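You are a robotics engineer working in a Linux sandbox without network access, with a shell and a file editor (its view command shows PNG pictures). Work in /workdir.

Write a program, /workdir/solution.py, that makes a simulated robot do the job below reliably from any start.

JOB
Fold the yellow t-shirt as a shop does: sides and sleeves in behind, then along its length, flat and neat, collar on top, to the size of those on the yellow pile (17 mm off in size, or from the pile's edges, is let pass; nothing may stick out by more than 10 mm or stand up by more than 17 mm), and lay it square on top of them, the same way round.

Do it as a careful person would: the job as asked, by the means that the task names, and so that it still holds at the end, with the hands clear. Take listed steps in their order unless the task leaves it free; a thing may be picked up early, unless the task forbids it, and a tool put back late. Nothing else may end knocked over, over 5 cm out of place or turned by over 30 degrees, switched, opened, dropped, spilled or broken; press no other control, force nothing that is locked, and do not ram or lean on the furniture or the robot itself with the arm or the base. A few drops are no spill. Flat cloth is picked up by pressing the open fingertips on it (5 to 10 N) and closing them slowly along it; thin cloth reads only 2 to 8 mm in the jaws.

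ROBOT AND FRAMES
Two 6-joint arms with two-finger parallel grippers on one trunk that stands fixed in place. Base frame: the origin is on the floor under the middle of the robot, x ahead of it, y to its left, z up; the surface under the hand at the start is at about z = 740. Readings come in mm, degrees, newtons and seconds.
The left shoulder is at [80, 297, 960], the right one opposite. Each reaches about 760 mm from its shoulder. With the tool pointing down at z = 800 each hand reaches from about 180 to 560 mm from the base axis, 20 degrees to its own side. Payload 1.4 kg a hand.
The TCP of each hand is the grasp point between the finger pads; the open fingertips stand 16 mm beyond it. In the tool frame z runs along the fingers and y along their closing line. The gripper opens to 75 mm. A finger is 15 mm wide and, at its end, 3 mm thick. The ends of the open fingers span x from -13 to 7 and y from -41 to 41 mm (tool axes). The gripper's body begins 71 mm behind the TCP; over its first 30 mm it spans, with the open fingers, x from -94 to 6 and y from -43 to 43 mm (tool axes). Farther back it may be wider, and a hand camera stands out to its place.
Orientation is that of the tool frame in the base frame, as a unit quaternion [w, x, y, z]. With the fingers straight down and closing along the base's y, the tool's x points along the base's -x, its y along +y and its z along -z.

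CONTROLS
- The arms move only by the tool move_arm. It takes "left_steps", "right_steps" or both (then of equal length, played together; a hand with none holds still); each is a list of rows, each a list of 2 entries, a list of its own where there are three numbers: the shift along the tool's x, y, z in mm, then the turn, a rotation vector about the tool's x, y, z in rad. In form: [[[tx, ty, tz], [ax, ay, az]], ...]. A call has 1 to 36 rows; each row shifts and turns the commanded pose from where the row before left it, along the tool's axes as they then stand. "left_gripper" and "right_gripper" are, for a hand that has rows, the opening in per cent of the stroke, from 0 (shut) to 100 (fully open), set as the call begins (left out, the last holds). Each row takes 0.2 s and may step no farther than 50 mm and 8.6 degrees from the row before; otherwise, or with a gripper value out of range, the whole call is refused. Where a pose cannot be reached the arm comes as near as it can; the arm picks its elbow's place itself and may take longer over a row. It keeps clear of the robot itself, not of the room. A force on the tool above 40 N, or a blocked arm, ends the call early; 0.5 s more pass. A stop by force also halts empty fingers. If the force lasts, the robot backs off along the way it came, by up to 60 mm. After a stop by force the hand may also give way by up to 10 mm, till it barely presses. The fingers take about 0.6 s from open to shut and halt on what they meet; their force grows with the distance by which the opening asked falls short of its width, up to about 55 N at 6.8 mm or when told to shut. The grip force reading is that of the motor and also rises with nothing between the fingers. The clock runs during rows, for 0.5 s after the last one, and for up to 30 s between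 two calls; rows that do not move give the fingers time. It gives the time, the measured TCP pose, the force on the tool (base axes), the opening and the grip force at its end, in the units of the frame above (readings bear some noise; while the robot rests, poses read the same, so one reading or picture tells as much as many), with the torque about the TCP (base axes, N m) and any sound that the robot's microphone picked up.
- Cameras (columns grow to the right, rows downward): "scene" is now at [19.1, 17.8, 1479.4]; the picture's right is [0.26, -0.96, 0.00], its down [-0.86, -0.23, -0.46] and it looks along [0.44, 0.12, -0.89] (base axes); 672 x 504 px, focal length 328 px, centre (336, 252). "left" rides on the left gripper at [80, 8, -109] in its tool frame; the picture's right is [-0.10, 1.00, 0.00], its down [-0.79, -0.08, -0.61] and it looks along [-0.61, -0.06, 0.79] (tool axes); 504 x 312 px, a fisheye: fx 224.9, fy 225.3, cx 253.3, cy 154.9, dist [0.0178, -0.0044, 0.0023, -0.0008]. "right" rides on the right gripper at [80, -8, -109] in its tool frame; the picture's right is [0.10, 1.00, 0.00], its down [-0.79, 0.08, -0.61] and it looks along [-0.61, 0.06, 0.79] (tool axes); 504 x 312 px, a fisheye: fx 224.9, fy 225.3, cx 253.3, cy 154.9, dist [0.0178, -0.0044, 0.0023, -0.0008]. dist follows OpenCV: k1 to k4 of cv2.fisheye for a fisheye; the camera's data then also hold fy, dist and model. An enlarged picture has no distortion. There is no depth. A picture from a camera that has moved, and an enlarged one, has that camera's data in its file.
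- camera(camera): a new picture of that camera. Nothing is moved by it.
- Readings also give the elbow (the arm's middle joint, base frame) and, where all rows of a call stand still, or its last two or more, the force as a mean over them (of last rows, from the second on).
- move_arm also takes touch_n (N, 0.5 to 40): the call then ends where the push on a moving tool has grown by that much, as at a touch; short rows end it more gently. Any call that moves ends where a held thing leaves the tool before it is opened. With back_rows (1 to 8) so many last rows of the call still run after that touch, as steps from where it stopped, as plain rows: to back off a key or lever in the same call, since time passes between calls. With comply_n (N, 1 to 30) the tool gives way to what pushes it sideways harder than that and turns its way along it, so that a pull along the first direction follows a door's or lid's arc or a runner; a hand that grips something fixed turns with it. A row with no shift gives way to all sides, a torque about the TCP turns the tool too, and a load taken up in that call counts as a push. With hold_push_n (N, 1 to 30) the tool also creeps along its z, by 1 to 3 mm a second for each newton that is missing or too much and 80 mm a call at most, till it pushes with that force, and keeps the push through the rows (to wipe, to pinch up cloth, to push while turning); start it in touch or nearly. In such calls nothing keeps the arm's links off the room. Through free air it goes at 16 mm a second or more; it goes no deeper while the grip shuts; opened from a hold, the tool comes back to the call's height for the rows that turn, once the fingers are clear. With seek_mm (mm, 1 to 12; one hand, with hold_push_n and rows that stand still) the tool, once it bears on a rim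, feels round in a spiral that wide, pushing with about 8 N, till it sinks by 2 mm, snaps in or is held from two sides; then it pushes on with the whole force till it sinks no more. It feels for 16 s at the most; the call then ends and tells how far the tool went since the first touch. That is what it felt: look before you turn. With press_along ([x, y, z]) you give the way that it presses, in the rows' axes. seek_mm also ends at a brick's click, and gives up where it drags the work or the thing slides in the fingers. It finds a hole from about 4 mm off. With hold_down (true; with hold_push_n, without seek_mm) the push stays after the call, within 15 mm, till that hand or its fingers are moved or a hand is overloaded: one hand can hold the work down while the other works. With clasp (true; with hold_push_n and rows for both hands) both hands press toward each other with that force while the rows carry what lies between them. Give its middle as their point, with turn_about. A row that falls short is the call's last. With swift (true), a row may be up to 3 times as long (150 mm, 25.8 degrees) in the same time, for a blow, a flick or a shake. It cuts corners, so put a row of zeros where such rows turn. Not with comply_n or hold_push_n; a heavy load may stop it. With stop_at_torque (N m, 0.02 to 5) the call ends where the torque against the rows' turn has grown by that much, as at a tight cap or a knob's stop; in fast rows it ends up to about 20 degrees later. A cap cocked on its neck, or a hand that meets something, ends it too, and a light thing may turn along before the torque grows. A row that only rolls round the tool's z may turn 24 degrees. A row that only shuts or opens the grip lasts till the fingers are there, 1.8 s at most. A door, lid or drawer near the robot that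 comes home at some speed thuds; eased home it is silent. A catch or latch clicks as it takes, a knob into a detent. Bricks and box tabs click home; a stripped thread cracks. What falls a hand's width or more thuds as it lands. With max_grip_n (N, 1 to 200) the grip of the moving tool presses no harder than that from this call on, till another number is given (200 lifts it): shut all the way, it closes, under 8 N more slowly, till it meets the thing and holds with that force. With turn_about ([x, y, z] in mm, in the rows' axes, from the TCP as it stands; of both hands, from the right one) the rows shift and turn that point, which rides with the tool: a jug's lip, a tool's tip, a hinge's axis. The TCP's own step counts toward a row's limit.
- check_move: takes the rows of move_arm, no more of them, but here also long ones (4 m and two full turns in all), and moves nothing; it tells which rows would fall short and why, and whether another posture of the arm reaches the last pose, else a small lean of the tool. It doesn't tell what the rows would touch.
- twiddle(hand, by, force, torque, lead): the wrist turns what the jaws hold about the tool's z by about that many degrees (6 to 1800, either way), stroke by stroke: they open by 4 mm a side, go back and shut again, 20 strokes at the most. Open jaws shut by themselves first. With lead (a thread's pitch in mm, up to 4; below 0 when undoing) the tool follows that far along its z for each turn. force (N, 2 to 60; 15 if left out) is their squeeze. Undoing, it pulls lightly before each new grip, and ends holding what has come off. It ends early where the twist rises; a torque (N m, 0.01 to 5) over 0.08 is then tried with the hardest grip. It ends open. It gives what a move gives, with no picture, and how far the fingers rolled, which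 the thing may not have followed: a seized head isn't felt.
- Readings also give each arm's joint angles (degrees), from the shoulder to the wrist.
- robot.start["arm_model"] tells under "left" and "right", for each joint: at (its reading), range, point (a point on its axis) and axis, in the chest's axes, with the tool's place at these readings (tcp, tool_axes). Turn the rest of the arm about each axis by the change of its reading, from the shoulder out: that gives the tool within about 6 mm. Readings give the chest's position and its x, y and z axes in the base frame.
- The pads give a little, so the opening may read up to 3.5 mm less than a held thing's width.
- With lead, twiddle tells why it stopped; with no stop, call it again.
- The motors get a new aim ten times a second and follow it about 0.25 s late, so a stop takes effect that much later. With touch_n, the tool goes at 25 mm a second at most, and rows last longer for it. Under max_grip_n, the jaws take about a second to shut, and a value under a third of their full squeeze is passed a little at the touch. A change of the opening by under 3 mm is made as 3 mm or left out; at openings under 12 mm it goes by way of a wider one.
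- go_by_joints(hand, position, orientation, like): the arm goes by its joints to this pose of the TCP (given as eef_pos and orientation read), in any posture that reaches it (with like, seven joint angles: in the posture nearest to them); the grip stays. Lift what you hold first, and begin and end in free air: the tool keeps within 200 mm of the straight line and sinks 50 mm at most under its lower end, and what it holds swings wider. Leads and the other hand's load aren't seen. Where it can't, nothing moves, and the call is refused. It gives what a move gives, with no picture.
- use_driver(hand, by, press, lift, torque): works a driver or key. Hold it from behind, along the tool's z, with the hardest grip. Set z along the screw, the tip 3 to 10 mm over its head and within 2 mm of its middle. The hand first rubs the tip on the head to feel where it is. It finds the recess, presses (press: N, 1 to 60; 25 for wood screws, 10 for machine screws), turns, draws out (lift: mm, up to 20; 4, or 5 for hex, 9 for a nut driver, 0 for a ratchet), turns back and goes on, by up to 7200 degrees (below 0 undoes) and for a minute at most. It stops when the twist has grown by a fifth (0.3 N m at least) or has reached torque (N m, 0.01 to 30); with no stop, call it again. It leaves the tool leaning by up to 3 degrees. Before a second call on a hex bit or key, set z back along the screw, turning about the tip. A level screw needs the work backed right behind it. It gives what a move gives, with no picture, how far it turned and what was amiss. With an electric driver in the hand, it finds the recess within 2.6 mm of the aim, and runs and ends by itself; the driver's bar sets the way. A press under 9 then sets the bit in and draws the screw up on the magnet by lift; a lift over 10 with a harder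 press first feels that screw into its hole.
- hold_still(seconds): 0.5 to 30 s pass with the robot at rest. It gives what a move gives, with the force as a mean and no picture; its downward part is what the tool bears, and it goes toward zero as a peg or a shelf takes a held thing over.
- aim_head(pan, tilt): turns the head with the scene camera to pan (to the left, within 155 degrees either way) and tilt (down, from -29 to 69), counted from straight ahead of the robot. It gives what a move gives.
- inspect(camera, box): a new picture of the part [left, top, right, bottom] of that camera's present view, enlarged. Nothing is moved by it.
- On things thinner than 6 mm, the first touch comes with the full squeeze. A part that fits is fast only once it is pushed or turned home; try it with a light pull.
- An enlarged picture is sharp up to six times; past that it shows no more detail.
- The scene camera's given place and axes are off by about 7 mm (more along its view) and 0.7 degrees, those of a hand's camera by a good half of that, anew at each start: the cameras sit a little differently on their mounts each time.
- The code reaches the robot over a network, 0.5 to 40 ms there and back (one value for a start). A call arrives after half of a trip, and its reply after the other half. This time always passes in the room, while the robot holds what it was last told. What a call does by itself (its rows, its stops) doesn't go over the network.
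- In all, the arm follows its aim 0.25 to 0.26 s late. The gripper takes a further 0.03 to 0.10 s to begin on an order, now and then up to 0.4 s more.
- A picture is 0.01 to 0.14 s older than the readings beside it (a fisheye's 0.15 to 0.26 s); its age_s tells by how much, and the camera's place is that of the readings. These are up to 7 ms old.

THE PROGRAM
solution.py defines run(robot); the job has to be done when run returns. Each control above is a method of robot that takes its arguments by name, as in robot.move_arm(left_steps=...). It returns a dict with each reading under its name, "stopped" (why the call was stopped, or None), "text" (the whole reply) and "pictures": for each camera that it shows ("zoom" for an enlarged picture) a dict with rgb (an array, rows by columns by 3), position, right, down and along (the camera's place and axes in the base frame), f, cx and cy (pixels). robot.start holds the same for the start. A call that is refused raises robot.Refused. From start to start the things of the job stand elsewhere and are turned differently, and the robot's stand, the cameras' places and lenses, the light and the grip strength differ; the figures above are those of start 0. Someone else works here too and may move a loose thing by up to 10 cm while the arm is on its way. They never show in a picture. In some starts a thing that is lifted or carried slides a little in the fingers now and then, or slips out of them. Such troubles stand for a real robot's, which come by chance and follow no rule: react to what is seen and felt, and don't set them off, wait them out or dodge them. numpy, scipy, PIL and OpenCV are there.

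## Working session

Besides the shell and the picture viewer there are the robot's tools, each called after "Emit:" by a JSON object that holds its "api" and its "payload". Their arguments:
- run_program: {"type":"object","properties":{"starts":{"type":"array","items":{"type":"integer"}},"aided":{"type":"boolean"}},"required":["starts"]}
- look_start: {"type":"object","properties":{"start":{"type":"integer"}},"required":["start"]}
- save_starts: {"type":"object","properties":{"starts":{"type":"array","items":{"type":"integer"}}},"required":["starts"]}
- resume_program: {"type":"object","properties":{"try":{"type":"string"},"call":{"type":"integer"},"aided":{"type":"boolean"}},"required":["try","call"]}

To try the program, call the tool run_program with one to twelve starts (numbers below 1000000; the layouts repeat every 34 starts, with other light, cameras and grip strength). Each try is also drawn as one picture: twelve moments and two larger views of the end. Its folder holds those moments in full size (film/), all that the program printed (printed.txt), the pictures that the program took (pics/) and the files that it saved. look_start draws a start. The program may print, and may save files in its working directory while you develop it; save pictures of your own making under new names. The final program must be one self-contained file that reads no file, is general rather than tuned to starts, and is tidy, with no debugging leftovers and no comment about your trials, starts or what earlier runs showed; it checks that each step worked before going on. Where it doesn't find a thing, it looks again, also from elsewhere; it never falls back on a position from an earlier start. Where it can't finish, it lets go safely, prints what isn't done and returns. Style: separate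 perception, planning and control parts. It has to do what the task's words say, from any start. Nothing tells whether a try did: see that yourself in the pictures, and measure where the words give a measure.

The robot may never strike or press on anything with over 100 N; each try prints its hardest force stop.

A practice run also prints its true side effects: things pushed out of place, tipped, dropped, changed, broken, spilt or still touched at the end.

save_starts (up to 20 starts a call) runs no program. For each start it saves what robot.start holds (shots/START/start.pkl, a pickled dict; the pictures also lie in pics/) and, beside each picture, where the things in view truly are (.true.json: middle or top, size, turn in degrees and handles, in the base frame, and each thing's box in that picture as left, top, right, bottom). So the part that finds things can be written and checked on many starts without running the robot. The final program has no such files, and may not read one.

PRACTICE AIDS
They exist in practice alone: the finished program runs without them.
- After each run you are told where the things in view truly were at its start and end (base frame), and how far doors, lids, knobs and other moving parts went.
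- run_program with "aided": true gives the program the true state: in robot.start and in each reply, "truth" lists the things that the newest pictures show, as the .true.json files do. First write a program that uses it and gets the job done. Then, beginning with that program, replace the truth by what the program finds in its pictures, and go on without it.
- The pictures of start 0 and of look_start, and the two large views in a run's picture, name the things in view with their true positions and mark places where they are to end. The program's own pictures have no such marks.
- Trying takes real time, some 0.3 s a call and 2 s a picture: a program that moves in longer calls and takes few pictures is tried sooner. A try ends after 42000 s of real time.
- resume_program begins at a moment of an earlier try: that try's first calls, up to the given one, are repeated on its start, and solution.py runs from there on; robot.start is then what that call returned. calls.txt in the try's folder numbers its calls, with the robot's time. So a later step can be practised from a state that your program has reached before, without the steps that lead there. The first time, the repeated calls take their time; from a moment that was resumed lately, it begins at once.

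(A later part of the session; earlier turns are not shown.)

```bash
cd /workdir/dev; cat tops.py zs.py viz.py; ls ../runs | tail -15; ls ../runs/018_start390; cat ../runs/018_start390/log.txt | cut -c1-260
```

```text
import sys,glob,os,numpy as np,cv2
from viz import sheet
from PIL import Image
# tops.py RUN names(comma) width [starts]
runs=sorted(glob.glob(f'/workdir/runs/{sys.argv[1]}_start*'),key=lambda p:int(p.split('start')[-1].split('_')[0]))
if len(sys.argv)>4: runs=[r for r in runs if r.split('start')[-1] in sys.argv[4].split(',')]
names=sys.argv[2].split(','); w=int(sys.argv[3]); ims=[]
runs=[r for r in runs if any(os.path.exists(f'{r}/top_{n}.png') for n in names)]
for r in runs:
    for n in names:
        f=f'{r}/top_{n}.png'
        i=np.array(Image.open(f).convert('RGB')) if os.path.exists(f) else np.zeros((560,560,3),np.uint8)
        i=cv2.resize(i,(w,int(w*i.shape[0]/i.shape[1])),interpolation=cv2.INTER_AREA); cv2.putText(i,r.split('start')[-1]+':'+n,(3,14),0,.5,(255,255,255),2); cv2.putText(i,r.split('start')[-1]+':'+n,(3,14),0,.5,(0,0,0),1); ims.append(i)
cols=max(1,1700//w//len(names))*len(names)
sheet(ims,'/tmp/a.png',cols)
import sys,glob,numpy as np,cv2
from viz import sheet
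from PIL import Image
# zs.py RUN starts indices width cols [pattern]
ims=[];w=int(sys.argv[4]);pat=sys.argv[6] if len(sys.argv)>6 else 'pics/*zoom.png'
for s in sys.argv[2].split(','):
    fs=sorted(glob.glob(f'/workdir/runs/{sys.argv[1]}_start{s}*/{pat}'))
    for k in sys.argv[3].split(','):
        i=np.array(Image.open(fs[int(k)]).convert('RGB')); i=cv2.resize(i,(w,w*i.shape[0]//i.shape[1]),interpolation=cv2.INTER_AREA)
        cv2.putText(i,f'{s}:{k}',(3,14),0,.5,(255,255,255),2); cv2.putText(i,f'{s}:{k}',(3,14),0,.5,(0,0,0),1); ims.append(i)
sheet(ims,'/tmp/a.png',int(sys.argv[5]))
import numpy as np, cv2, json, glob, os, sys
from PIL import Image
def load(p):
    d=json.load(open(p.replace('.png','.json'))); d={k:(np.array(v) if isinstance(v,list) else v) for k,v in d.items()}
    d['rgb']=np.array(Image.open(p).convert('RGB')); return d
def project(c,P):
    d=np.asarray(P,float)-c['position']; x,y,z=d@c['right'],d@c['down'],d@c['along']
    if c.get('model')=='fisheye':
        r=np.hypot(x,y)+1e-9; th=np.arctan2(r,z); k=c['dist']; td=th*(1+k[0]*th**2+k[1]*th**4+k[2]*th**6+k[3]*th**8)
        return np.stack([c['cx']+c['f']*td*x/r,c['cy']+c['fy']*td*y/r],-1)
    return np.stack([c['cx']+c['f']*x/z,c['cy']+c['f']*y/z],-1)
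def top(c,x0=100,x1=900,y0=-700,y1=600,z=742,s=1.0,grid=True):
    X,Y=np.meshgrid(np.arange(x1,x0,-s),np.arange(y1,y0,-s),indexing='ij')
    uv=project(c,np.stack([X,Y,np.full_like(X,z)],-1)).astype(np.float32)
    im=cv2.remap(c['rgb'],uv[...,0]-.5,uv[...,1]-.5,cv2.INTER_LINEAR)
    if grid:
        for x in range(-200,1300,100):
            for y in range(-1000,1000,100):
                cv2.drawMarker(im,(int((y1-y)/s),int((x1-x)/s)),(0,0,255),cv2.MARKER_CROSS,7)
            cv2.putText(im,str(x),(0,int((x1-x)/s)),0,.4,(0,0,255))
        for y in range(-1000,1000,100): cv2.putText(im,str(y),(int((y1-y)/s),10),0,.4,(0,0,255))
    return im
def sheet(ims,out,cols=3,w=None):
    ims=[np.array(Image.open(i).convert('RGB')) if isinstance(i,str) else i for i in ims]
    if w: ims=[cv2.resize(i,(w,int(i.shape[0]*w/i.shape[1])),interpolation=cv2.INTER_AREA) for i in ims]
    W=max(i.shape[1] for i in ims);H=max(i.shape[0] for i in ims);rows=(len(ims)+cols-1)//cols
    S=np.zeros((rows*H,cols*W,3),np.uint8)
    for k,i in enumerate(ims): S[k//cols*H:k//cols*H+i.shape[0],k%cols*W:k%cols*W+i.shape[1]]=i
    Image.fromarray(S).save(out)
def last(): return sorted(glob.glob('/workdir/runs/*'),key=lambda p:int(os.path.basename(p).split('_')[0]))[-1]
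if __name__=='__main__':
    # viz.py run pattern cols width [from to]
    run=last() if sys.argv[1]=='last' else glob.glob('/workdir/runs/'+sys.argv[1]+'*')[0]
    fs=sorted(glob.glob(run+'/'+sys.argv[2])); fs=[f for f in fs if '/000_' not in f]
    if len(sys.argv)>5: fs=eval('fs['+sys.argv[5]+']')
    ims=[]
    for f in fs:
        i=np.array(Image.open(f).convert('RGB')); cv2.putText(i,os.path.basename(f)[:-4],(4,18),0,.6,(255,255,0),2); ims.append(i)
    sheet(ims,'/tmp/a.png',int(sys.argv[3]),int(sys.argv[4])); print(len(fs))
def ray(c,u,v):
    x=(u-c['cx'])/c['f']; y=(v-c['cy'])/c.get('fy',c['f'])
    if c.get('model')=='fisheye':
        td=np.hypot(x,y); th=td; k=c['dist']
        for _ in range(8): th=td/(1+k[0]*th**2+k[1]*th**4+k[2]*th**6+k[3]*th**8)
        d=np.array([x/td*np.sin(th),y/td*np.sin(th),np.cos(th)])
    else: d=np.array([x,y,1.])
    d=d[0]*c['right']+d[1]*c['down']+d[2]*c['along']; return d/np.linalg.norm(d)
def tri(obs):
    A=np.zeros((3,3));b=np.zeros(3)
    for c,u,v in obs:
        d=ray(c,u,v);M=np.eye(3)-np.outer(d,d);A+=M;b+=M@c['position']
    return np.linalg.solve(A,b)
def onplane(c,u,v,z):
    d=ray(c,u,v); return c['position']+d*(z-c['position'][2])/d[2]
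015_start91
016_start76
017_start113
018_start0
018_start120
018_start157
018_start196
018_start209
018_start251
018_start302
018_start308
018_start351
018_start390
018_start43
018_start91
calls.txt
film
film.png
log.txt
pics
printed.txt
solution.py
top_0.png
top_1.png
top_2.png
top_3.png
top_4.png
top_5.png
top_6.png
top_7.png
top_t.png
VARIANT high2 70 high3 72 land 70 pitch 25 below 62 scoop 8
  TRUTH top 748 own [[218, 41, 742], [340, -269, 742], [694, -223, 743], [509, 247, 743]] neck [684, 44, 742] corners [[218, 41, 742], [340, -269, 742], [694, -223, 743], [509, 247, 743]]
  SLAB [478, -476, 771] 14 tilt 0
0: shift [-1.3  0.2] -0.0 share 1.00 strain 0.2
  costs left [ 22   5   6   2   2   2   1   8 105 169 258]
  hold left (30, 135) heading 60.0
  costs right [111  52  25  15   7   2   5  56 164 292 266]
  hold right (362, -165) heading 40.0
  left sees: change [0.5 7.5 0.8] [-0.2  0.4  0.3] share 1.00 n 539 surprise 1
  right sees: change [-6.5 -9.6 -1.6] [-1.6  1.5  1.7] share 1.00 n 538 surprise 3
[press] t=16.5 real=72 gap=147
    l tip=[252.6  26.1 742.9] e=[-4.4  2.5 13.6] h/l/t=59/5/1 F=[ 0.4  3.  14.6] o=40.3
    r tip=[ 684.5 -132.9  746.5] e=[16.1  2.6 21.5] h/l/t=40/38/-1 F=[-1.  -0.4  5.7] o=39.9
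  landed {'left': (array([-3.1, -5.3,  0.9]), 2.0), 'right': (array([3.3, 2.4, 4.1]), 2.3)}
[laid] t=25.1 real=450 gap=181
    l tip=[612.6 360.6 750.9] e=[-1.9  0.3  0.9] h/l/t=-49/14/4 F=[-6.4 -0.9 -0.2] o=1.7
    r tip=[334.9   2.3 751. ] e=[ 4.7 -4.1  1. ] h/l/t=-62/12/-1 F=[3.2 2.  0.9] o=2.0
  TRUTH top 769 own [[620, 380, 742], [327, 360, 751], [264, 21, 741], [682, 181, 742]] neck [506, -19, 742] corners [[255, 30, 742], [562, -9, 742], [620, 380, 742], [314, 359, 742]]
1: shift [  6.5 -19.3] 1.6 share 0.75 strain 1.2
  left sees: change [ 0.9 -1.8 -6. ] [-0.  -0.1  0.6] share 0.91 n 490 surprise 6
  right sees: change [ 4.7  3.4 -7.7] [-0.5  0.3  0.3] share 0.95 n 736 surprise 12
  deeper ['left', 'right']
[press] t=42.7 real=606 gap=139
    l tip=[382.4 341.2 735.6] e=[-2.4 -0.5 12.1] h/l/t=92/12/1 F=[-4.5  0.6 12.8] o=39.9
    r tip=[403.6 -11.5 738.1] e=[ 2.5  1.7 15. ] h/l/t=93/12/-0 F=[-4.7 -2.7  8.1] o=39.9
  landed {'left': (array([ 3.7, -1.7, -6.7]), 3.0), 'right': (array([10.2,  8.4, -3.2]), 3.3)}
[top] t=48.2 real=845 gap=154
    l tip=[ 226.9  320.  1078. ] e=[-6.4 -3.7 -2. ] h/l/t=78/18/-29 F=[ 0.8 -0.9 -1.1] o=3.0
    r tip=[ 227.5  -42.  1078. ] e=[-3.7 -4.  -2. ] h/l/t=86/19/-4 F=[2.1 2.1 1.8] o=3.3
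  TRUTH top 1103 own [[216, 352, 859], [209, 343, 1056], [189, -2, 949], [246, 29, 750]] neck [233, -70, 995] corners [[209, 354, 915], [233, -84, 941], [246, -81, 1049], [234, 354, 879]]
[laid] t=53.1 real=1053 gap=155
    l tip=[568.6 313.2 751.8] e=[ 0.5  1.3 -2.2] h/l/t=89/12/-0 F=[-5.9 -0.2  0.5] o=3.0
    r tip=[568.2 -48.1 755.6] e=[2.2 1.6 1.6] h/l/t=88/19/-4 F=[-6.  -2.   0.7] o=3.3
  TRUTH top 764 own [[355, 358, 752], [533, 340, 753], [432, 0, 751], [265, 41, 741]] neck [491, -76, 742] corners [[290, -1, 745], [575, -74, 749], [588, 337, 758], [355, 358, 752]]
2: shift [-9.5 22.3] -0.5 share 0.98 strain 0.6
  far edge [87. 84. 83. 82. 82. 80. 81. 88. 92. 96.]
  left sees: change [-2.5  1.  -0.6] [-0.1 -0.  -0.2] share 0.99 n 437 surprise 3
  right sees: change [ 2.2 -2.6 -4.5] [-0.4  0.8 -0.2] share 0.83 n 435 surprise 8
  deeper ['left', 'right']
[press] t=71.8 real=1255 gap=90
    l tip=[353.  343.6 733.9] e=[-2.  -2.4 10.4] h/l/t=87/8/0 F=[-3.4  1.2 12.9] o=42.6
    r tip=[260.4  43.6 737.6] e=[-1.1 -1.8 13.9] h/l/t=87/8/0 F=[-0.4 -1.7 11.1] o=40.3
  landed {'left': (array([16.2, -3.5, -7.8]), 3.0), 'right': (array([ 7.1,  1.7, -5.1]), 2.3)}
  held {'left': array([ 11.1, -37.4]), 'right': array([ 316.7, -112.9])} got {'left': array([ 13.6, -42. ]), 'right': array([ 314.6, -126.9])}
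[laid] t=77.8 real=1438 gap=98
    l tip=[450.3 342.4 763.8] e=[ 3.2  1.8 -0.2] h/l/t=88/9/-0 F=[-3.4  0.1  1.9] o=3.0
    r tip=[489.5  31.6 807.2] e=[-2.5 -0.1 -2.8] h/l/t=88/15/-2 F=[-4.6 -3.5 -0.6] o=2.3
  TRUTH top 793 own [[477, 357, 758], [534, 340, 754], [427, 4, 746], [494, 27, 777]] neck [484, -73, 742] corners [[403, -65, 742], [569, -74, 749], [589, 337, 756], [414, 355, 753]]
3: at [499.7 348.9] -92.1 shift [ 1.  -8.5] 0.4 left [92. 91. 88. 88. 86. 83. 85. 86. 89. 94.] right [-90. -90. -89. -87. -85. -86. -85. -87. -87. -87.] end 433 [412. 424. 430. 422. 420. 420. 423. 427. 434. 421.]
  turn costs {'left': 0, 'right': 1}
  left sees: change [ 1.4 -5.   4.6] [-1.5 -0.3 -0.2] share 0.95 n 614 surprise 11
  right sees: change [3.3 6.8 9.1] [ 0.9 -1.2  0.2] share 0.83 n 472 surprise 10
[press] t=96.7 real=1519 gap=145
    l tip=[492.5 242.6 739.7] e=[-3.3 -1.4 12.4] h/l/t=8/7/-0 F=[-1.2  0.6  9. ] o=29.7
    r tip=[482.7 -44.6 740.2] e=[-1.1  3.  14. ] h/l/t=87/8/0 F=[ 2.   1.8 12.2] o=29.0
  landed {'left': (array([-0.7, -3.3, -3. ]), 2.0), 'right': (array([ 3.2,  3.4, -2.2]), 2.0)}
[laid] t=103.3 real=1790 gap=34
    l tip=[563.9 103.5 744.3] e=[-4.2  1.5 -7.7] h/l/t=-67/14/1 F=[ 6.3 -2.2 -0.8] o=2.0
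    r tip=[286.7  37.6 751.7] e=[ 5.6  0.4 -0.3] h/l/t=13/-2/3 F=[-2.  -3.8  0.6] o=2.0
  TRUTH top 790 own [[664, 171, 756], [672, 114, 756], [326, 97, 746], [364, 50, 780]] neck [272, 20, 758] corners [[257, 99, 747], [295, -50, 753], [692, 63, 750], [637, 226, 742]]
4: at [667.4 146.2] -162.0 shift [ -3.  -23.2] 6.0 left [84. 87. 88. 88. 87. 86. 85. 84. 83. 82.] right [-87. -88. -88. -89. -88. -87. -84. -83. -85. -82.] end 430 [346. 413. 426. 422. 414. 419. 424. 434. 423. 415.]
  left sees: change [-1.4 -3.6 -0.7] [1.1 0.8 0.2] share 0.75 n 522 surprise 9
  right sees: change [-4.1 -6.3 -6.6] [-1.5  0.7 -0.3] share 0.73 n 236 surprise 9
  hard goal miss 88 gap 29 l [262.  85. 731.] q [ 42.  21. 144.  -9.  78. -16.] r [302. -43. 729.] q [ 41.  31. 124.  18.  66. -86.]
  deeper ['right']
  hard goal miss 151 gap 25 r [302. -43. 725.] q [ 41.  32. 124.  17.  66. -85.]
[press] t=122.4 real=1984 gap=21
    l tip=[275.9  72.  741.5] e=[ 13.5 -13.2  10.6] h/l/t=-62/29/-4 F=[-2.9  3.7 10.7] o=44.2
    r tip=[301.1 -38.7 737.3] e=[-0.8  4.2 12.4] h/l/t=127/26/-6 F=[ 1.3 -2.1 15.8] o=43.9
  landed {'left': (array([ 18.5, -11.8,  -0.9]), 2.0), 'right': (array([ 5.5, 10.3, -5.3]), 3.0)}
  corners {'left': (414.0, -67.0), 'right': (416.0, 67.0)} got {'left': array([390., -50.]), 'right': array([397.6,  58.9])}
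  hard goal miss 24 gap 34 l [262.  85. 744.] q [ 41.  18. 145.  -7.  74. -24.] r [301. -43. 740.] q [ 40.  25. 133.   5.  64. -75.]
[towed] t=128.3 real=2183 gap=39
    l tip=[213.9  74.5 925.7] e=[-0.8  0.5  0.7] h/l/t=-72/30/-0 F=[-0.4  0.4 -2.3] o=2.0
    r tip=[255.8 -62.7 926.3] e=[-0.8 -1.   1.3] h/l/t=108/30/-1 F=[2.5 0.8 0. ] o=2.6
  TRUTH top 953 own [[518, 107, 755], [525, 44, 756], [224, 57, 868], [284, -19, 860]] neck [193, -7, 930] corners [[205, 80, 935], [211, -56, 931], [540, -10, 751], [492, 166, 742]]
  hem at -1.5 sides [np.float64(106.0), np.float64(-25.0)]
  TRUTH top 839 own [[517, 110, 757], [525, 44, 756], [423, 119, 785], [399, 113, 762]] neck [439, 73, 826] corners [[310, 112, 750], [358, -54, 759], [540, -10, 750], [492, 166, 742]]
[laid] t=132.1 real=2302 gap=35
    l tip=[455.5 151.  808.5] e=[-2.9 -2.  -3.5] h/l/t=-73/30/-1 F=[-3.6  0.4 -0.4] o=2.0
    r tip=[500.1  18.6 806.1] e=[-0.2  1.2 -5.9] h/l/t=109/30/-0 F=[-6.  -2.1 -0.9] o=2.6
  TRUTH top 782 own [[517, 108, 756], [524, 46, 749], [425, 119, 769], [397, 113, 760]] neck [524, 98, 752] corners [[310, 112, 750], [357, -54, 759], [540, -9, 751], [486, 173, 759]]
5: at [326.9  24.5] 17.6 shift [  8.  -10.7] -0.4 left [88. 89. 89. 87. 87. 90. 90. 93. 98.] right [-85. -85. -88. -90. -90. -91. -93. -93. -93.] end 214 [192. 205. 209. 213. 211. 211. 207. 210. 207. 209.]
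  TRUTH top 782 own [[517, 108, 756], [524, 46, 749], [425, 119, 769], [397, 113, 760]] neck [524, 98, 752] corners [[310, 112, 750], [357, -54, 759], [540, -9, 751], [486, 173, 759]]
PILE [ 478.4 -479.5] 14.6 share 1.00
  push 1 42 10 stance -1 11 from [ 478.4 -479.5] 14.6 to 469-439j 10.8
  deeper ['right']
[press] t=150.7 real=2378 gap=532
    r tip=[ 504.9 -603.4  736.4] e=[ 9.8 -6.3 12.6] h/l/t=-76/1/14 F=[ 3.5 -5.2 10.1] o=43.9
  right touch: off -8.4 sd 2.7
[pushed] t=152.9 real=2383 gap=532
    r tip=[ 474.1 -540.5  743.9] e=[-4.1 -1.8 -7.8] h/l/t=-80/-16/10 F=[ 0.2 -1.8  0.1] o=44.2
  TRUTH top 782 own [[517, 108, 756], [524, 46, 749], [425, 119, 769], [397, 113, 760]] neck [524, 98, 752] corners [[310, 112, 750], [357, -54, 759], [540, -9, 751], [486, 173, 759]]
PILE [ 470.3 -442. ] 11.8 share 1.00
  push 1 160 -10 stance -1 11 from [ 470.3 -442. ] 11.8 to 419-291j 26.1
  deeper ['right']
[press] t=166.0 real=2416 gap=531
    r tip=[ 503.3 -556.4  739.2] e=[ 1.   1.4 11.6] h/l/t=-79/-7/12 F=[-5.7  2.4  9.8] o=44.2
  right touch: off -5.6 sd 1.9
[pushed] t=171.3 real=2431 gap=527
    r tip=[ 470.5 -376.3  746.7] e=[-1.   0.2 -5. ] h/l/t=-65/-27/11 F=[ 4.  -2.7 -0.8] o=44.2
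  TRUTH top 782 own [[517, 108, 756], [524, 46, 749], [425, 119, 769], [397, 113, 760]] neck [524, 98, 752] corners [[310, 112, 750], [357, -54, 759], [540, -9, 751], [486, 173, 759]]
PILE [ 423.6 -296.7] 26.3 share 1.00
  left sees: change [5.  4.5 5.4] [-0.1 -1.   0.4] share 0.78 n 413 surprise 8
  right sees: change [1.2 1.4 0.6] [-0.4 -0.5  0.2] share 0.65 n 335 surprise 2
[press] t=186.7 real=2510 gap=55
    l tip=[441.  148.6 747.3] e=[-5.4 -2.  16.5] h/l/t=18/11/-10 F=[-1.8  2.7 15.3] o=50.5
    r tip=[493.3  -9.4 745.6] e=[-0.3  0.3 17. ] h/l/t=17/12/10 F=[ 1.3  0.5 13.8] o=50.2
[shut] t=188.6 real=2632 gap=27
    l tip=[457.  130.2 750.1] e=[  8.2 -12.7  19.3] h/l/t=18/12/-13 F=[-2.   1.1  9.4] o=4.3
    r tip=[495.2   3.1 746.1] e=[ 4.   5.1 17.4] h/l/t=17/13/11 F=[-3.  -3.   7.7] o=5.6
  got {'left': array([155.9,  61.4]), 'right': array([153.8, -71.3])} edges {'left': 94.0, 'right': -92.0} at 152.0
[hung] t=191.7 real=2805 gap=53
    l tip=[367.1 109.6 956.8] e=[ 4.  -2.   6.8] h/l/t=18/38/-22 F=[ 0.2  0.8 -1.2] o=4.0
    r tip=[409.8 -23.4 955.8] e=[3.7 0.4 5.8] h/l/t=17/38/21 F=[ 0.1 -0.4 -2.1] o=5.3
  TRUTH top 993 own [[515, -10, 836], [464, -13, 944], [439, 28, 835], [404, 101, 849]] neck [440, 75, 961] corners [[325, 96, 928], [321, -79, 876], [506, -28, 826], [426, 122, 989]]
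  SLAB [426, -295, 771] 26 tilt 0
  SLAB [435, -293, 750] 21 tilt 0
[over] t=195.6 real=3014 gap=63
    l tip=[ 359.7 -251.9  950. ] e=[ 1.2 -3.4  0. ] h/l/t=16/40/-32 F=[0.3 1.4 1.2] o=4.0
    r tip=[ 416.5 -376.1  946.2] e=[-5.  -0.3 -3.8] h/l/t=26/36/20 F=[-1.9  2.7 -1.4] o=5.3
  TRUTH top 982 own [[527, -287, 783], [478, -358, 940], [449, -315, 833], [390, -245, 834]] neck [440, -277, 945] corners [[320, -273, 911], [354, -449, 872], [527, -287, 783], [379, -223, 968]]
  SLAB [426, -295, 771] 26 tilt 0
  SLAB [435, -293, 750] 21 tilt 0
  TRUTH top 921 own [[528, -287, 784], [509, -347, 873], [447, -328, 794], [389, -249, 793]] neck [468, -259, 875] corners [[306, -283, 806], [393, -437, 814], [528, -287, 784], [409, -203, 895]]
  SLAB [426, -295, 771] 26 tilt 0
  SLAB [435, -293, 750] 21 tilt 0
  TRUTH top 824 own [[533, -289, 783], [528, -314, 786], [447, -328, 785], [399, -247, 789]] neck [510, -237, 783] corners [[320, -270, 794], [406, -420, 797], [557, -313, 802], [460, -183, 804]]
  SLAB [426, -295, 771] 26 tilt 0
  SLAB [435, -293, 750] 21 tilt 0
[laid] t=199.5 real=3279 gap=69
    l tip=[ 431.6 -217.   796.1] e=[-0.4 -4.8  5.1] h/l/t=24/18/-26 F=[-4.1  6.9  4.6] o=4.0
    r tip=[ 492.8 -336.1  792. ] e=[-2.2  3.3  1. ] h/l/t=25/12/21 F=[-3.5 -0.6  5.2] o=5.3
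  TRUTH top 832 own [[529, -274, 783], [525, -297, 786], [446, -317, 786], [391, -238, 790]] neck [504, -221, 783] corners [[314, -268, 793], [412, -410, 796], [555, -293, 802], [449, -161, 795]]
  push 3 192 10 stance 1 0 from [ 423.6 -296.7] 26.3 to 482-479j 9.2
[press] t=220.5 real=3650 gap=385
    r tip=[ 375.7 -182.3  741. ] e=[-2.7  0.6 10.7] h/l/t=-63/26/-0 F=[-2.2 -0.8 13.2] o=59.1
  right touch: off 1.0 sd 1.9
[pushed] t=225.7 real=3879 gap=520
    r tip=[ 472.  -370.6  745.3] e=[-3.9  7.9 -1.7] h/l/t=-80/24/-1 F=[-4.2  1.2  1.3] o=59.4
  TRUTH top 831 own [[589, -498, 783], [578, -519, 786], [496, -511, 786], [472, -419, 790]] neck [585, -440, 783] corners [[389, -421, 793], [433, -587, 796], [607, -525, 802], [550, -367, 794]]
[end] t=230.9 real=3909 gap=474
    l tip=[150.  542.  999.1] e=[-0.   2.  -0.9] h/l/t=71/10/0 F=[-0.5 -1.4 -1.3] o=61.7
    r tip=[  90.4 -538.1  996.9] e=[ 0.4  1.9 -3.1] h/l/t=-83/9/-0 F=[ 0.1 -2.5  1.2] o=59.4
```

```bash
cd /workdir/dev; python tops.py 018 3,4,5,6 330 43,157,209,302,390 && echo ok
```

```text
ok
```

View /tmp/a.png

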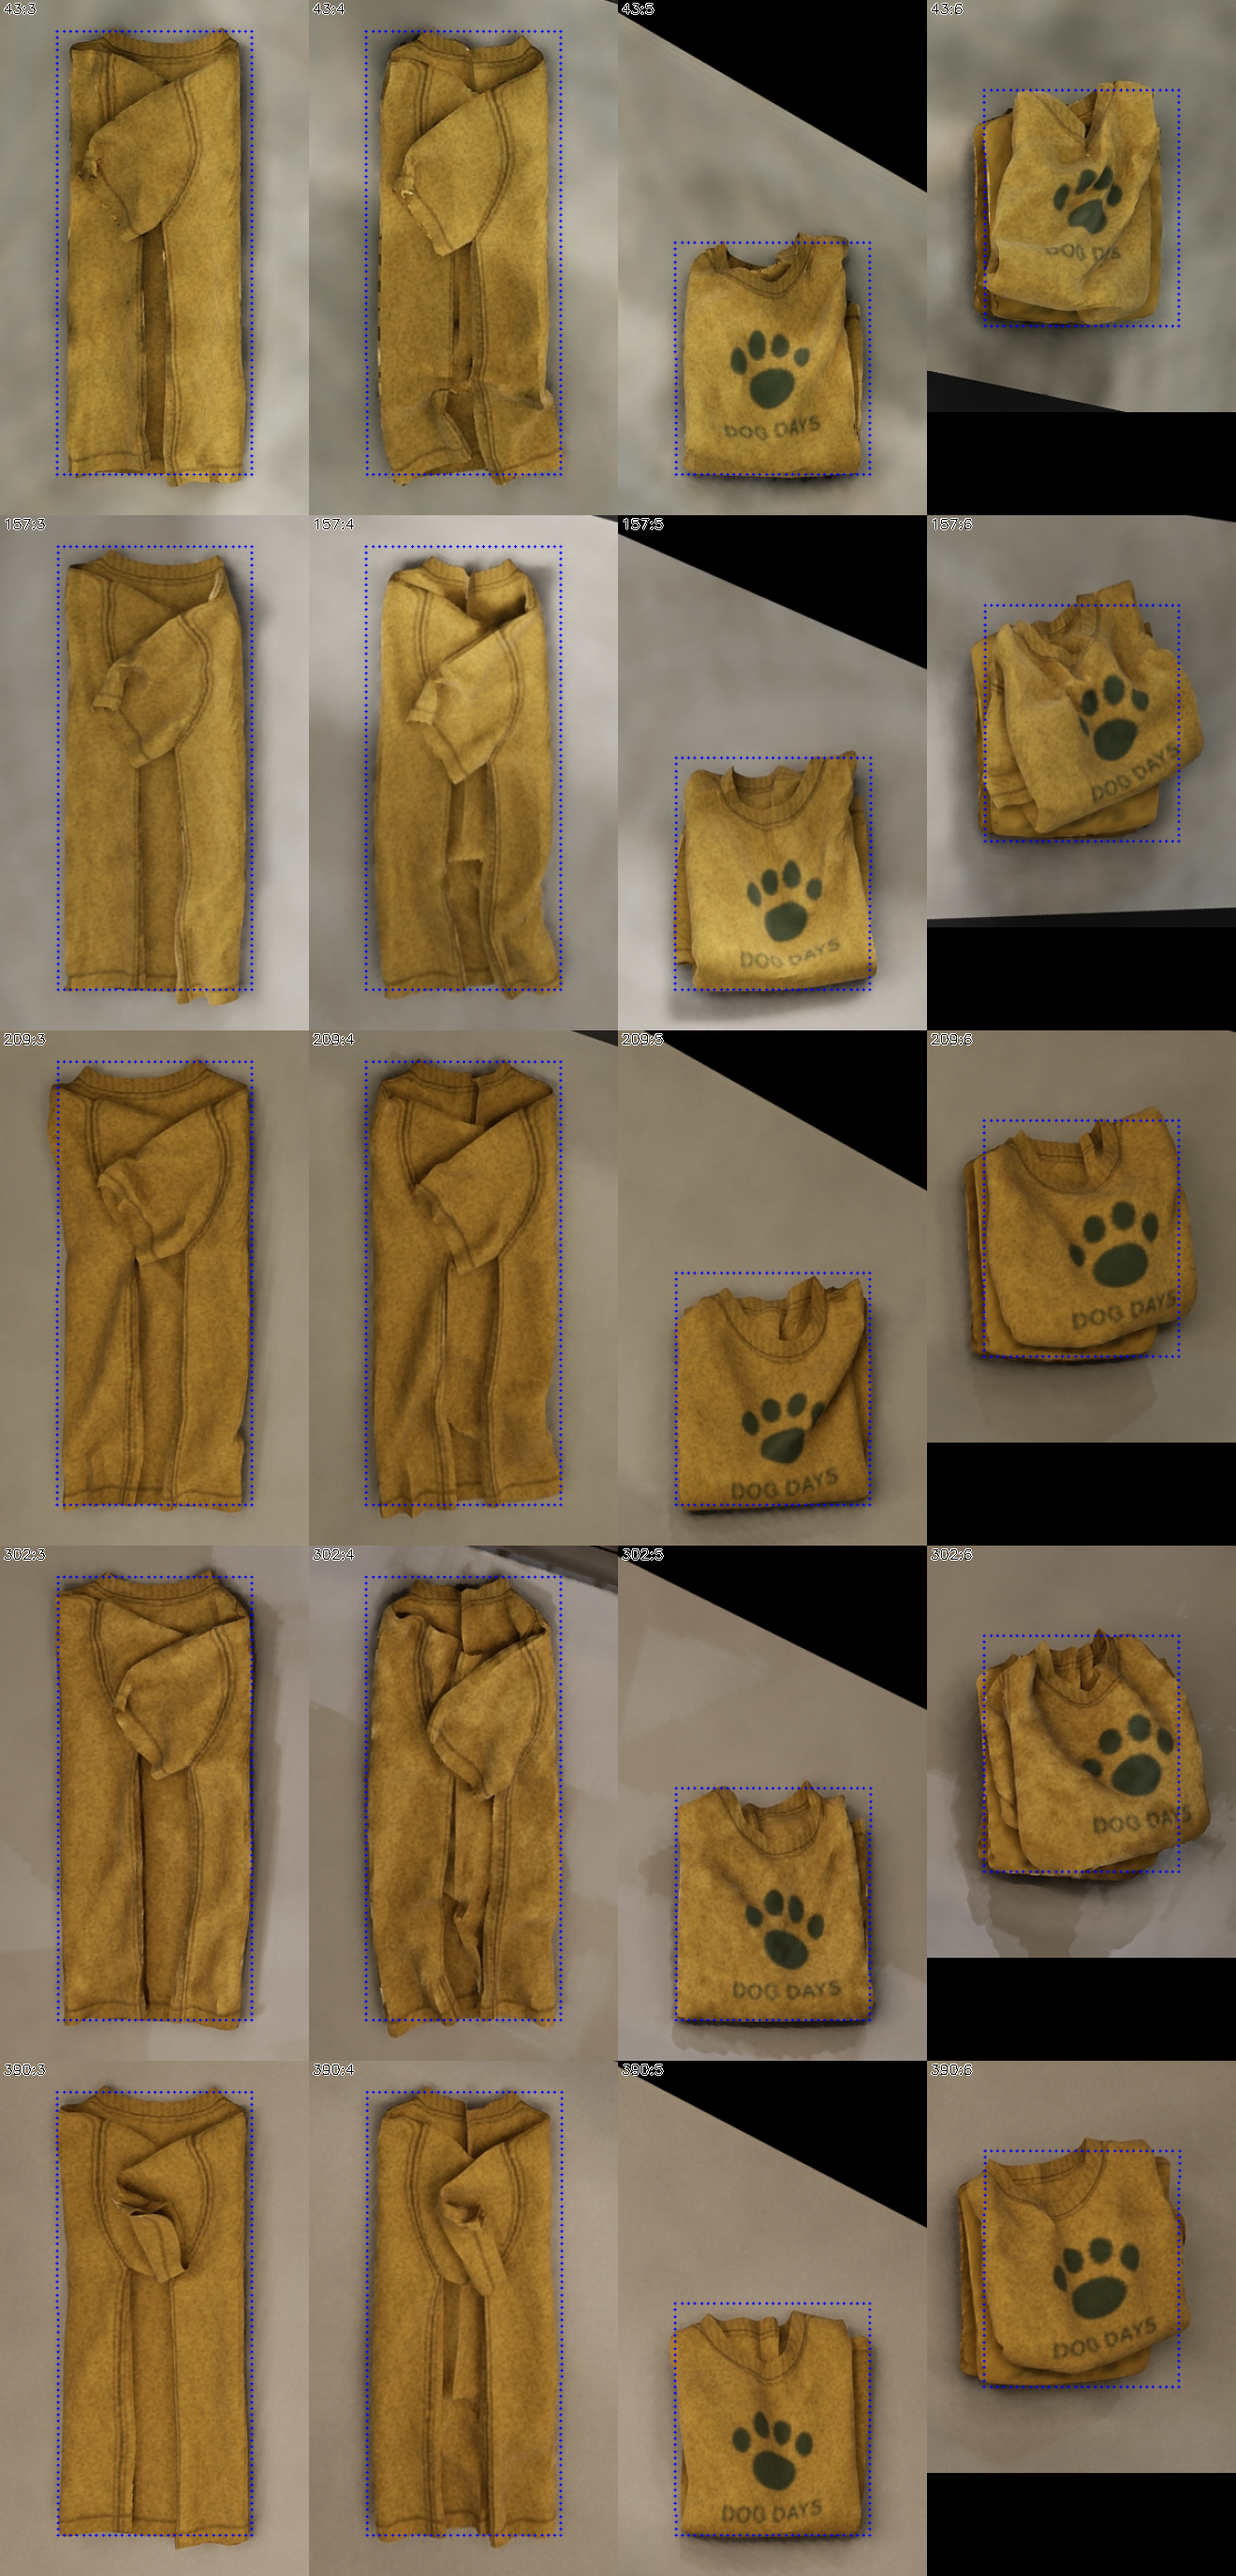

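```bash
cd /workdir/dev; cat fit1.py fit3.py; head -c 1500 ../runs/018_start390/calls.txt; ls ../runs/007*; grep -h SLAB ../runs/015_start*/log.txt | head -0; cat fake.py; cat /tmp/fk.sh
```

```text
from base import *
import pickle
np.set_printoptions(precision=2,suppress=True,linewidth=160)
U=ArmModel.USED
out={}
for s in (0,1,2,3,4,6,7,8):
    D,pics,st=pickle.load(open(f'../runs/007_start{s}/data.pkl','rb'))
    for h in HANDS:
        M=ArmModel(st,h); rows=[]; fe=[]
        for d in D:
            r=d['r']; q=np.radians(np.array(r[h+'_joint angles'])[U]); p=np.array(r[h+'_eef_pos']);R=quat_to_matrix(r[h+'_orientation'])
            pm,Rm=M.fk(q); fe.append(np.r_[p-pm,np.degrees(Rot.from_matrix(R@Rm.T).as_rotvec())])
            qm,_=M.ik(p,R,q); qc,_=M.ik(*d['cmd'][h],q); 
            p0,R0=d['prev'][h];p1,R1=d['cmd'][h]
            sl=Slerp([0,1],Rot.from_matrix([R0,R1])); path=[];qq=qc
            for a in np.linspace(1,0,9): qq,_=M.ik(p0+(p1-p0)*a,sl(a).as_matrix(),qq); path.append(qq)
            rows.append((d['kind'],qm,qc,np.array(path[::-1]),np.array(r[h+'_contact_force']),np.array(r[h+'_ft_torque'])))
        out[s,h]=(M,rows)
        fe=np.array(fe)
        e=np.degrees([b[1]-b[2] for b in rows]); dq=np.degrees([b[3][-1]-b[3][-2] for b in rows]); L=np.array([b[0]=='long' for b in rows])
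        db=[];bi=[];sd=[]
        for j in range(6):
            k=L&(abs(dq[:,j])>.7); X=np.c_[np.ones(k.sum()),-np.sign(dq[k,j])]; c=np.linalg.lstsq(X,e[k,j],rcond=None)[0]; bi.append(c[0]);db.append(c[1]);sd.append(np.std(e[k,j]-X@c))
        print(s,h[0],'fk',np.abs(fe).max(0)[:3].max().round(1),'band',np.array(db),'bias',np.array(bi),'sd',np.array(sd))
pickle.dump(out,open('/tmp/fit1.pkl','wb'))
from base import *
import pickle
np.set_printoptions(precision=2,suppress=True,linewidth=160)
out=pickle.load(open('/tmp/fit1.pkl','rb'))
D,_,_=pickle.load(open('../runs/007_start0/data.pkl','rb'))
base=set(D[0]['r'])
for s in (0,1,3,6):
    D,_,_=pickle.load(open(f'../runs/007_start{s}/data.pkl','rb'))
    for i,d in enumerate(D):
        x=set(d['r'])-base-{'left_mean force','right_mean force'}
        if x or d['r']['stopped']: print(s,i,{k:d['r'][k] for k in x},d['r']['stopped'])
for (s,h),(M,rows) in out.items():
    T=[];E=[]
    for kind,qm,qc,path,F,Tq in rows:
        p,R,P,W=M.fk(qm,True); J=np.vstack([np.cross(W,p-P).T/1000,W.T]); T.append(J.T@np.r_[F,Tq]);E.append(qm-qc)
    T=np.array(T);E=np.array(E)
    k=[np.polyfit(E[:,j],T[:,j],1) for j in range(6)]
    if s in (0,2,7,8): print(s,h[0],'kp',np.array([a[0] for a in k]),'off',np.array([a[1] for a in k]),'sd deg',np.array([np.degrees(np.std(T[:,j]-np.polyval(k[j],E[:,j]))/k[j][0]) for j in range(6)]))
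M,rows=out[0,'left']
for i in range(52,72,4): print(i,np.degrees(rows[i][3][[0,4,8]]).round().tolist(),np.degrees(rows[i][1]-rows[i][2]))
M,rows=out[0,'right']
for i in range(4,20,4): print(i,np.degrees(rows[i][3][[0,4,8]]).round().tolist(),np.degrees(rows[i][1]-rows[i][2]))
1 1.3 s aim_head
2 5.1 s move_arm
3 5.1 s camera
4 6.7 s move_arm
5 6.7 s inspect
6 13.6 s move_arm
7 13.6 s camera
8 13.7 s camera
9 14.9 s move_arm
10 16.5 s move_arm
11 18.4 s move_arm
12 25.1 s move_arm
13 26.1 s move_arm
14 27.2 s move_arm
15 32.6 s move_arm
16 32.7 s inspect
17 39.0 s move_arm
18 39.1 s camera
19 39.2 s camera
20 40.4 s move_arm
21 41.9 s move_arm
22 42.7 s move_arm
23 44.4 s move_arm
24 48.2 s move_arm
25 48.2 s inspect
26 53.1 s move_arm
27 54.2 s move_arm
28 55.4 s move_arm
29 61.8 s move_arm
30 61.9 s inspect
31 68.2 s move_arm
32 68.2 s camera
33 68.3 s camera
34 69.5 s move_arm
35 71.1 s move_arm
36 71.8 s move_arm
37 73.8 s move_arm
38 77.8 s move_arm
39 78.9 s move_arm
40 80.3 s move_arm
41 87.1 s move_arm
42 87.2 s inspect
43 93.8 s move_arm
44 93.8 s camera
45 93.9 s camera
46 95.1 s move_arm
47 96.7 s move_arm
48 98.2 s move_arm
49 103.3 s move_arm
50 104.5 s move_arm
51 105.7 s move_arm
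52 111.5 s move_arm
53 111.6 s inspect
54 118.2 s move_arm
55 118.3 s camera
56 118.4 s camera
57 119.6 s move_arm
58 121.6 s move_arm
59 122.4 s move_arm
60 124.6 s move_arm
61 128.3 s move_arm
62 128.4 s inspect
63 132.1 s move_arm
64 132.2 s inspect
65 133.3 s move_arm
66 134.8 s move_arm
67 141.4 s move_arm
68 141.5 s inspect
69 142.7 s move_arm
70 142.7 s inspect
71 146.9 s move_arm
72 148.3 s move_arm
73 150.0 s move_arm
74 150.7 s move_arm
75 152.9 s move_arm
76 154.6 s move_arm
77 158.0 s move_arm
78 158.1 s inspect
79 162.6 s move_arm
80 163.7 s move../runs/007_start0:
calls.txt
data.pkl
film
film.png
pics
printed.txt
solution.py

../runs/007_start1:
calls.txt
data.pkl
film
film.png
pics
printed.txt
solution.py

../runs/007_start2:
calls.txt
data.pkl
film
film.png
pics
printed.txt
solution.py

../runs/007_start3:
calls.txt
data.pkl
film
film.png
pics
printed.txt
solution.py

../runs/007_start4:
calls.txt
data.pkl
film
film.png
pics
printed.txt
solution.py

../runs/007_start6:
calls.txt
data.pkl
film
film.png
pics
printed.txt
solution.py

../runs/007_start7:
calls.txt
data.pkl
film
film.png
pics
printed.txt
solution.py

../runs/007_start8:
calls.txt
data.pkl
film
film.png
pics
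printed.txt
solution.py
"""dry run: perfect arms, still pictures"""
import sys,os,pickle,json,numpy as np
os.makedirs('/tmp/fake_start'+sys.argv[1],exist_ok=True); os.chdir('/tmp/fake_start'+sys.argv[1]); open('log.txt','w')
exec(open('/workdir/solution.py').read())
s=int(sys.argv[1])%34
class R:
    class Refused(Exception): pass
    def __init__(self):
        self.start=pickle.load(open(f'/workdir/shots/{s}/start.pkl','rb')); self.r=dict(self.start); self.r['stopped']=None
        self.r['truth']=json.load(open(f'/workdir/shots/{s}/pics/000_scene.true.json'))['things']
        self.C={h:Chain(self.start,h) for h in HANDS}; self.q={h:self.C[h].zero.copy() for h in HANDS}; self.cmd={h:(self.C[h].tcp,self.C[h].tool) for h in HANDS}
    def aim_head(self,**k): return self.r
    def hold_still(self,**k): return self.r
    def camera(self,camera): return self.r
    def inspect(self,camera,box): return dict(self.r,pictures={'zoom':self.r['pictures']['scene']})
    def move_arm(self,**k):
        self.n=getattr(self,"n",0)+1
        for h in HANDS:
            if h+'_steps' not in k: continue
            assert len(k[h+'_steps'])<=36
            for sh,tu in k[h+'_steps']:
                assert np.linalg.norm(sh)<=50 and np.linalg.norm(tu)<=.15
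                p,T=self.cmd[h]; self.cmd[h]=p,T=p+T@sh,T@Rot.from_rotvec(tu).as_matrix()
                for _ in range(4):
                    a,A,pts,ax=self.C[h].forward(self.q[h]); Jm=np.vstack([cross(ax,a-pts).T,ax.T*100])
                    self.q[h]=self.q[h]+np.linalg.solve(Jm.T@Jm+np.eye(6),Jm.T@np.r_[p-a,100*Rot.from_matrix(T@A.T).as_rotvec()])
            a,A,_,_=self.C[h].forward(self.q[h]); d=np.degrees(self.q[h])
            self.r[h+'_joint angles']=[d[0],d[1],0,*d[2:]]; self.r[h+'_eef_pos']=a; x=Rot.from_matrix(A).as_quat(); self.r[h+'_orientation']=[x[3],*x[:3]]
            if h+'_gripper' in k: self.r[h+'_opening']=max(k[h+'_gripper']*.75,2.5)
            n=len(k[h+'_steps'])
        self.r['t']+=n*.2+.5
        return dict(self.r)
FRICTION=FRICTION*0
Arm.learn_place=lambda *a,**k:True; Arm.learn_fingers=lambda *a,**k:None

_n=[0]; _S=Shape
class Shape:
    share=1.;strain=0.
    def __init__(self,edge,frame,outline): self.frame=frame
    def at(self,u,v): return self.frame.at(u,v)
def side_edge(view,mask,frame,side,r): u=np.arange(*r,dtype=float); return u,np.full(len(u),90.*side)
def square_up(view,mask,frame,length): _n[0]=length; return frame
def end_edge(view,mask,frame,end,r): v=np.arange(*r,dtype=float); return v,np.full(len(v),float(_n[0]) if end>0 else 0.)
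def fit_box(view,mask,frame): return frame,229,189
View.blob=lambda self,near,z=None: self.grid.fill(near)>0
_r=R(); _t=_r.r['truth']; _Q=[centred(_t[1]['centre'][:2],_t[1]['yaw']+90,229) if len(_t)>1 else centred((409,-442),-17,229)]
find_pile=lambda view,other:(_Q[0],1.0)
_push=Job.push
def _p(self,Q,*a): _Q[0]=_push(self,Q,*a); return _Q[0]
Job.push=_p
Job.press=lambda self,goals,harder=0: self.m.glide([goals])
run(_r); print('t',_r.r['t'])
#!/bin/sh
cd /workdir/dev
for s in "$@"; do echo "== $s"; python3 fake.py $s 2>&1 | tail -3; grep -E "hard|heading |travel|SHORT| push |^[0-9]:|roll|pair|path|hold" /tmp/fake_start$s/log.txt | sed -E 's/^([0-9]:).*/\1/' | cut -c1-200; done
```

```bash
cd /workdir/dev; (python fit1.py; python fit3.py) 2>&1 | cut -c1-220 | head -50; for r in 011 015; do for d in ../runs/${r}_start*; do echo $d $(grep -iE "fold|pile|side" $d/printed.txt | cut -c1-200 | head -3); done; done | cut -c1-300 | head -30
```

```text
0 l fk 0.8 band [0.24 1.24 0.87 1.88 1.42 1.96] bias [ 0.51 -0.04 -1.25  2.48  0.22  1.27] sd [1.16 1.87 2.74 2.34 0.62 1.76]
0 r fk 0.8 band [0.35 1.32 0.36 1.78 1.26 1.38] bias [-0.75  0.55  0.16 -0.48 -0.09 -0.43] sd [0.58 1.02 2.65 1.7  0.23 0.62]
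1 l fk 0.8 band [0.31 1.55 1.16 2.28 1.08 1.39] bias [ 0.1  -0.15  1.14 -0.69 -0.21 -0.  ] sd [0.2  0.49 1.46 1.44 0.27 0.59]
1 r fk 0.8 band [0.49 1.52 0.84 2.15 1.   1.47] bias [ 0.17 -0.09  0.66 -0.31 -0.21  0.22] sd [0.51 0.48 1.37 1.43 0.2  0.58]
2 l fk 0.8 band [0.32 1.38 1.39 1.79 1.21 1.58] bias [ 0.06  0.1   0.37 -0.08  0.07 -0.07] sd [0.16 0.6  0.47 0.84 0.25 0.38]
2 r fk 1.0 band [0.38 1.47 1.16 2.04 1.35 1.57] bias [ 0.04 -0.11  0.29  0.1  -0.21  0.08] sd [0.17 0.31 0.43 0.57 0.35 0.46]
3 l fk 0.7 band [0.36 1.57 1.18 1.96 1.19 1.58] bias [-0.    0.21  0.09  0.19  0.2   0.04] sd [0.19 0.36 0.33 0.5  0.37 0.44]
3 r fk 0.7 band [0.23 1.47 1.25 1.76 1.29 1.61] bias [ 0.29 -0.69  1.8  -0.88  0.02  0.22] sd [0.27 0.59 1.06 0.86 0.16 0.49]
4 l fk 0.8 band [0.25 1.39 1.28 2.07 1.32 1.31] bias [ 0.07 -0.    0.09 -0.17  0.27  0.17] sd [0.16 0.83 0.58 0.95 0.54 0.49]
4 r fk 0.7 band [0.55 1.43 1.26 1.72 1.14 1.47] bias [-0.04  0.06 -0.07  0.58 -0.07  0.11] sd [0.19 0.36 0.51 0.53 0.42 0.44]
6 l fk 0.7 band [0.24 1.44 0.79 2.02 0.88 1.68] bias [-0.08 -0.47  1.52 -0.91  0.08 -0.05] sd [0.28 1.06 2.51 1.65 0.31 0.43]
6 r fk 0.7 band [0.3  1.5  1.16 1.97 1.4  1.51] bias [ 0.09  0.06  0.05  0.42  0.22 -0.05] sd [0.22 0.44 0.65 0.92 0.26 0.39]
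7 l fk 0.7 band [0.33 1.33 1.12 1.73 1.21 1.61] bias [-0.04 -0.    0.33 -0.09 -0.13  0.02] sd [0.12 0.29 0.33 0.76 0.32 0.28]
7 r fk 0.7 band [0.29 1.59 1.43 2.33 0.96 1.41] bias [ 0.17 -0.75  1.12 -0.14  0.17  0.24] sd [0.19 0.53 0.5  0.84 0.3  0.51]
8 l fk 0.9 band [0.33 1.29 1.04 2.1  1.2  1.43] bias [-0.03  0.15 -0.1   0.01 -0.35 -0.01] sd [0.17 0.22 0.3  0.78 0.47 0.43]
8 r fk 0.7 band [0.28 1.29 1.18 1.96 1.33 1.55] bias [-0.08  0.09  0.05  0.42  0.1  -0.01] sd [0.14 0.57 0.48 0.74 0.17 0.39]
0 15 {'left hand out of reach, approached as far as the arm can': "row 1 (row 1: the arm would meet the robot's body; short by 5.0 mm and 0.0 degrees)"} None
0 18 {'right hand out of reach, approached as far as the arm can': "row 2 (row 2: the arm can't take that pose from this posture; short by 5.0 mm and 0.0 degrees)"} None
0 56 {'left hand out of reach, approached as far as the arm can': "row 11 (row 11: the arm can't take that pose from this posture; short by 20.0 mm and 3.0 degrees)"} None
0 66 {'right hand out of reach, approached as far as the arm can': "row 3 (row 3: the arm can't take that pose from this posture; short by 8.0 mm and 0.0 degrees)"} None
0 75 {'left hand out of reach, approached as far as the arm can': "row 3 (row 3: the arm can't take that pose from this posture; short by 9.0 mm and 0.0 degrees)"} None
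1 66 {'left hand out of reach, approached as far as the arm can': "row 2 (row 2: the arm can't take that pose from this posture; short by 4.0 mm and 0.0 degrees)"} None
1 79 {'right hand out of reach, approached as far as the arm can': "row 1 (row 1: the arm can't take that pose from this posture; short by 5.0 mm and 0.0 degrees)"} None
3 23 {'right hand out of reach, approached as far as the arm can': 'row 2 (row 2: joint 4 at its end (1 is at the shoulder); short by 6.0 mm and 0.0 degrees)'} None
3 87 {'left hand out of reach, approached as far as the arm can': "row 1 (row 1: the arm can't take that pose from this posture; short by 6.0 mm and 0.0 degrees)"} None
6 70 {'left hand out of reach, approached as far as the arm can': "row 3 (row 3: the arm can't take that pose from this posture; short by 8.0 mm and 0.0 degrees)"} None
6 71 {'left hand out of reach, approached as far as the arm can': "row 1 (row 1: the arm can't take that pose from this posture; short by 6.0 mm and 0.0 degrees)"} None
6 82 {'right hand out of reach, approached as far as the arm can': "row 3 (row 3: the arm can't take that pose from this posture; short by 6.0 mm and 0.0 degrees)"} None
0 l kp [ 1.52 -5.1   9.64 -6.09  0.85  0.61] off [-0.03  0.11  0.36  0.31  0.   -0.03] sd deg [ 8.1  -4.84  5.3  -6.47  7.55  5.94]
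0 r kp [ 6.23 -8.43  7.52 -2.88 -0.04  1.94] off [0.05 0.21 0.07 0.02 0.01 0.02] sd deg [   2.26   -2.75    7.26  -15.17 -162.64    1.87]
2 l kp [14.28 -9.26 33.43 -7.97  1.98  2.44] off [ 0.    0.09 -0.1   0.02 -0.02 -0.  ] sd deg [ 0.83 -2.45  0.97 -5.11  2.87  1.58]
2 r kp [17.41 -8.35 48.64 -9.38  0.94  2.41] off [ 0.    0.17 -0.24  0.05  0.01  0.  ] sd deg [ 0.64 -2.43  0.55 -4.38  6.24  1.59]
7 l kp [ 9.   -5.53 45.12 -8.26  1.96  2.37] off [ 0.01  0.07 -0.06 -0.02 -0.   -0.  ] sd deg [ 1.21 -4.25  0.49 -4.22  2.79  1.36]
7 r kp [ 15.22  -8.77  35.76 -11.51   0.91   2.11] off [-0.07 -0.04 -0.67 -0.1   0.02 -0.01] sd deg [ 0.89 -2.68  0.71 -3.06  7.2   1.47]
8 l kp [11.93 -6.23 43.37 -7.63  0.24  1.35] off [-0.02  0.01  0.12  0.01  0.01 -0.  ] sd deg [ 0.91 -3.23  0.61 -4.16 23.11  2.78]
8 r kp [ 22.82  -9.65  46.   -13.23   0.65   2.58] off [-0.03  0.07  0.11  0.12  0.01  0.  ] sd deg [ 0.47 -2.51  0.62 -3.01  9.04  1.21]
52 [[31.0, 17.0, 109.0, 58.0, 89.0, 15.0], [20.0, 24.0, 97.0, 63.0, 90.0, 25.0], [11.0, 33.0, 80.0, 70.0, 91.0, 37.0]] [ 0.35  0.17 -2.25 -0.06 -0.58 -1.41]
56 [[14.0, 32.0, 82.0, 69.0, 91.0, 40.0], [13.0, 42.0, 58.0, 65.0, 97.0, 28.0], [12.0, 60.0, 24.0, 62.0, 99.0, 13.0]] [ 0.79  1.53 -5.58  5.58 -0.88  3.26]
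60 [[13.0, 54.0, 38.0, 55.0, 100.0, 14.0], [12.0, 32.0, 72.0, 48.0, 95.0, 7.0], [11.0, 17.0, 92.0, 49.0, 92.0, -2.0]] [ 1.47  1.71 -3.33  4.43  1.13  4.1 ]
64 [[10.0, 14.0, 94.0, 50.0, 91.0, -2.0], [13.0, 27.0, 86.0, 57.0, 91.0, -6.0], [16.0, 43.0, 75.0, 65.0, 91.0, -10.0]] [ 0.63 -2.53  1.86  1.71 -0.41  3.47]
68 [[15.0, 40.0, 78.0, 65.0, 91.0, -11.0], [18.0, 29.0, 98.0, 51.0, 91.0, -30.0], [20.0, 20.0, 115.0, 38.0, 90.0, -50.0]] [ 1.58  0.2  -2.24  6.58 -0.07  4.91]
4 [[19.0, 3.0, 126.0, 26.0, 97.0, 15.0], [14.0, 28.0, 97.0, 41.0, 92.0, 2.0], [11.0, 60.0, 47.0, 70.0, 90.0, -9.0]] [ 0.24 -2.08  2.26 -5.    0.89  1.57]
8 [[8.0, 58.0, 45.0, 74.0, 90.0, -11.0], [9.0, 37.0, 84.0, 43.0, 89.0, -6.0], [11.0, 24.0, 110.0, 17.0, 89.0, -1.0]] [-0.5   2.1  -1.19  4.83  0.66 -1.26]
12 [[11.0, 28.0, 102.0, 21.0, 89.0, -1.0], [11.0, 31.0, 89.0, 36.0, 86.0, -5.0], [12.0, 36.0, 71.0, 52.0, 82.0, -9.0]] [-0.41 -1.98  1.37 -3.04  1.5   1.4 ]
16 [[11.0, 36.0, 80.0, 44.0, 82.0, -10.0], [12.0, 41.0, 65.0, 47.0, 89.0, 1.0], [14.0, 52.0, 39.0, 57.0, 97.0, 11.0]] [-0.94  2.56 -8.97  3.01 -1.65 -1.76]
../runs/011_start0
../runs/011_start113
../runs/011_start150
../runs/011_start187
../runs/011_start224
../runs/011_start261
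../runs/011_start298
../runs/011_start335
../runs/011_start371
../runs/011_start376
../runs/011_start39
../runs/011_start76
../runs/015_start0
../runs/015_start120
../runs/015_start157
../runs/015_start196
../runs/015_start209
../runs/015_start251
../runs/015_start302
../runs/015_start308
../runs/015_start351
../runs/015_start390
../runs/015_start43
../runs/015_start91
```

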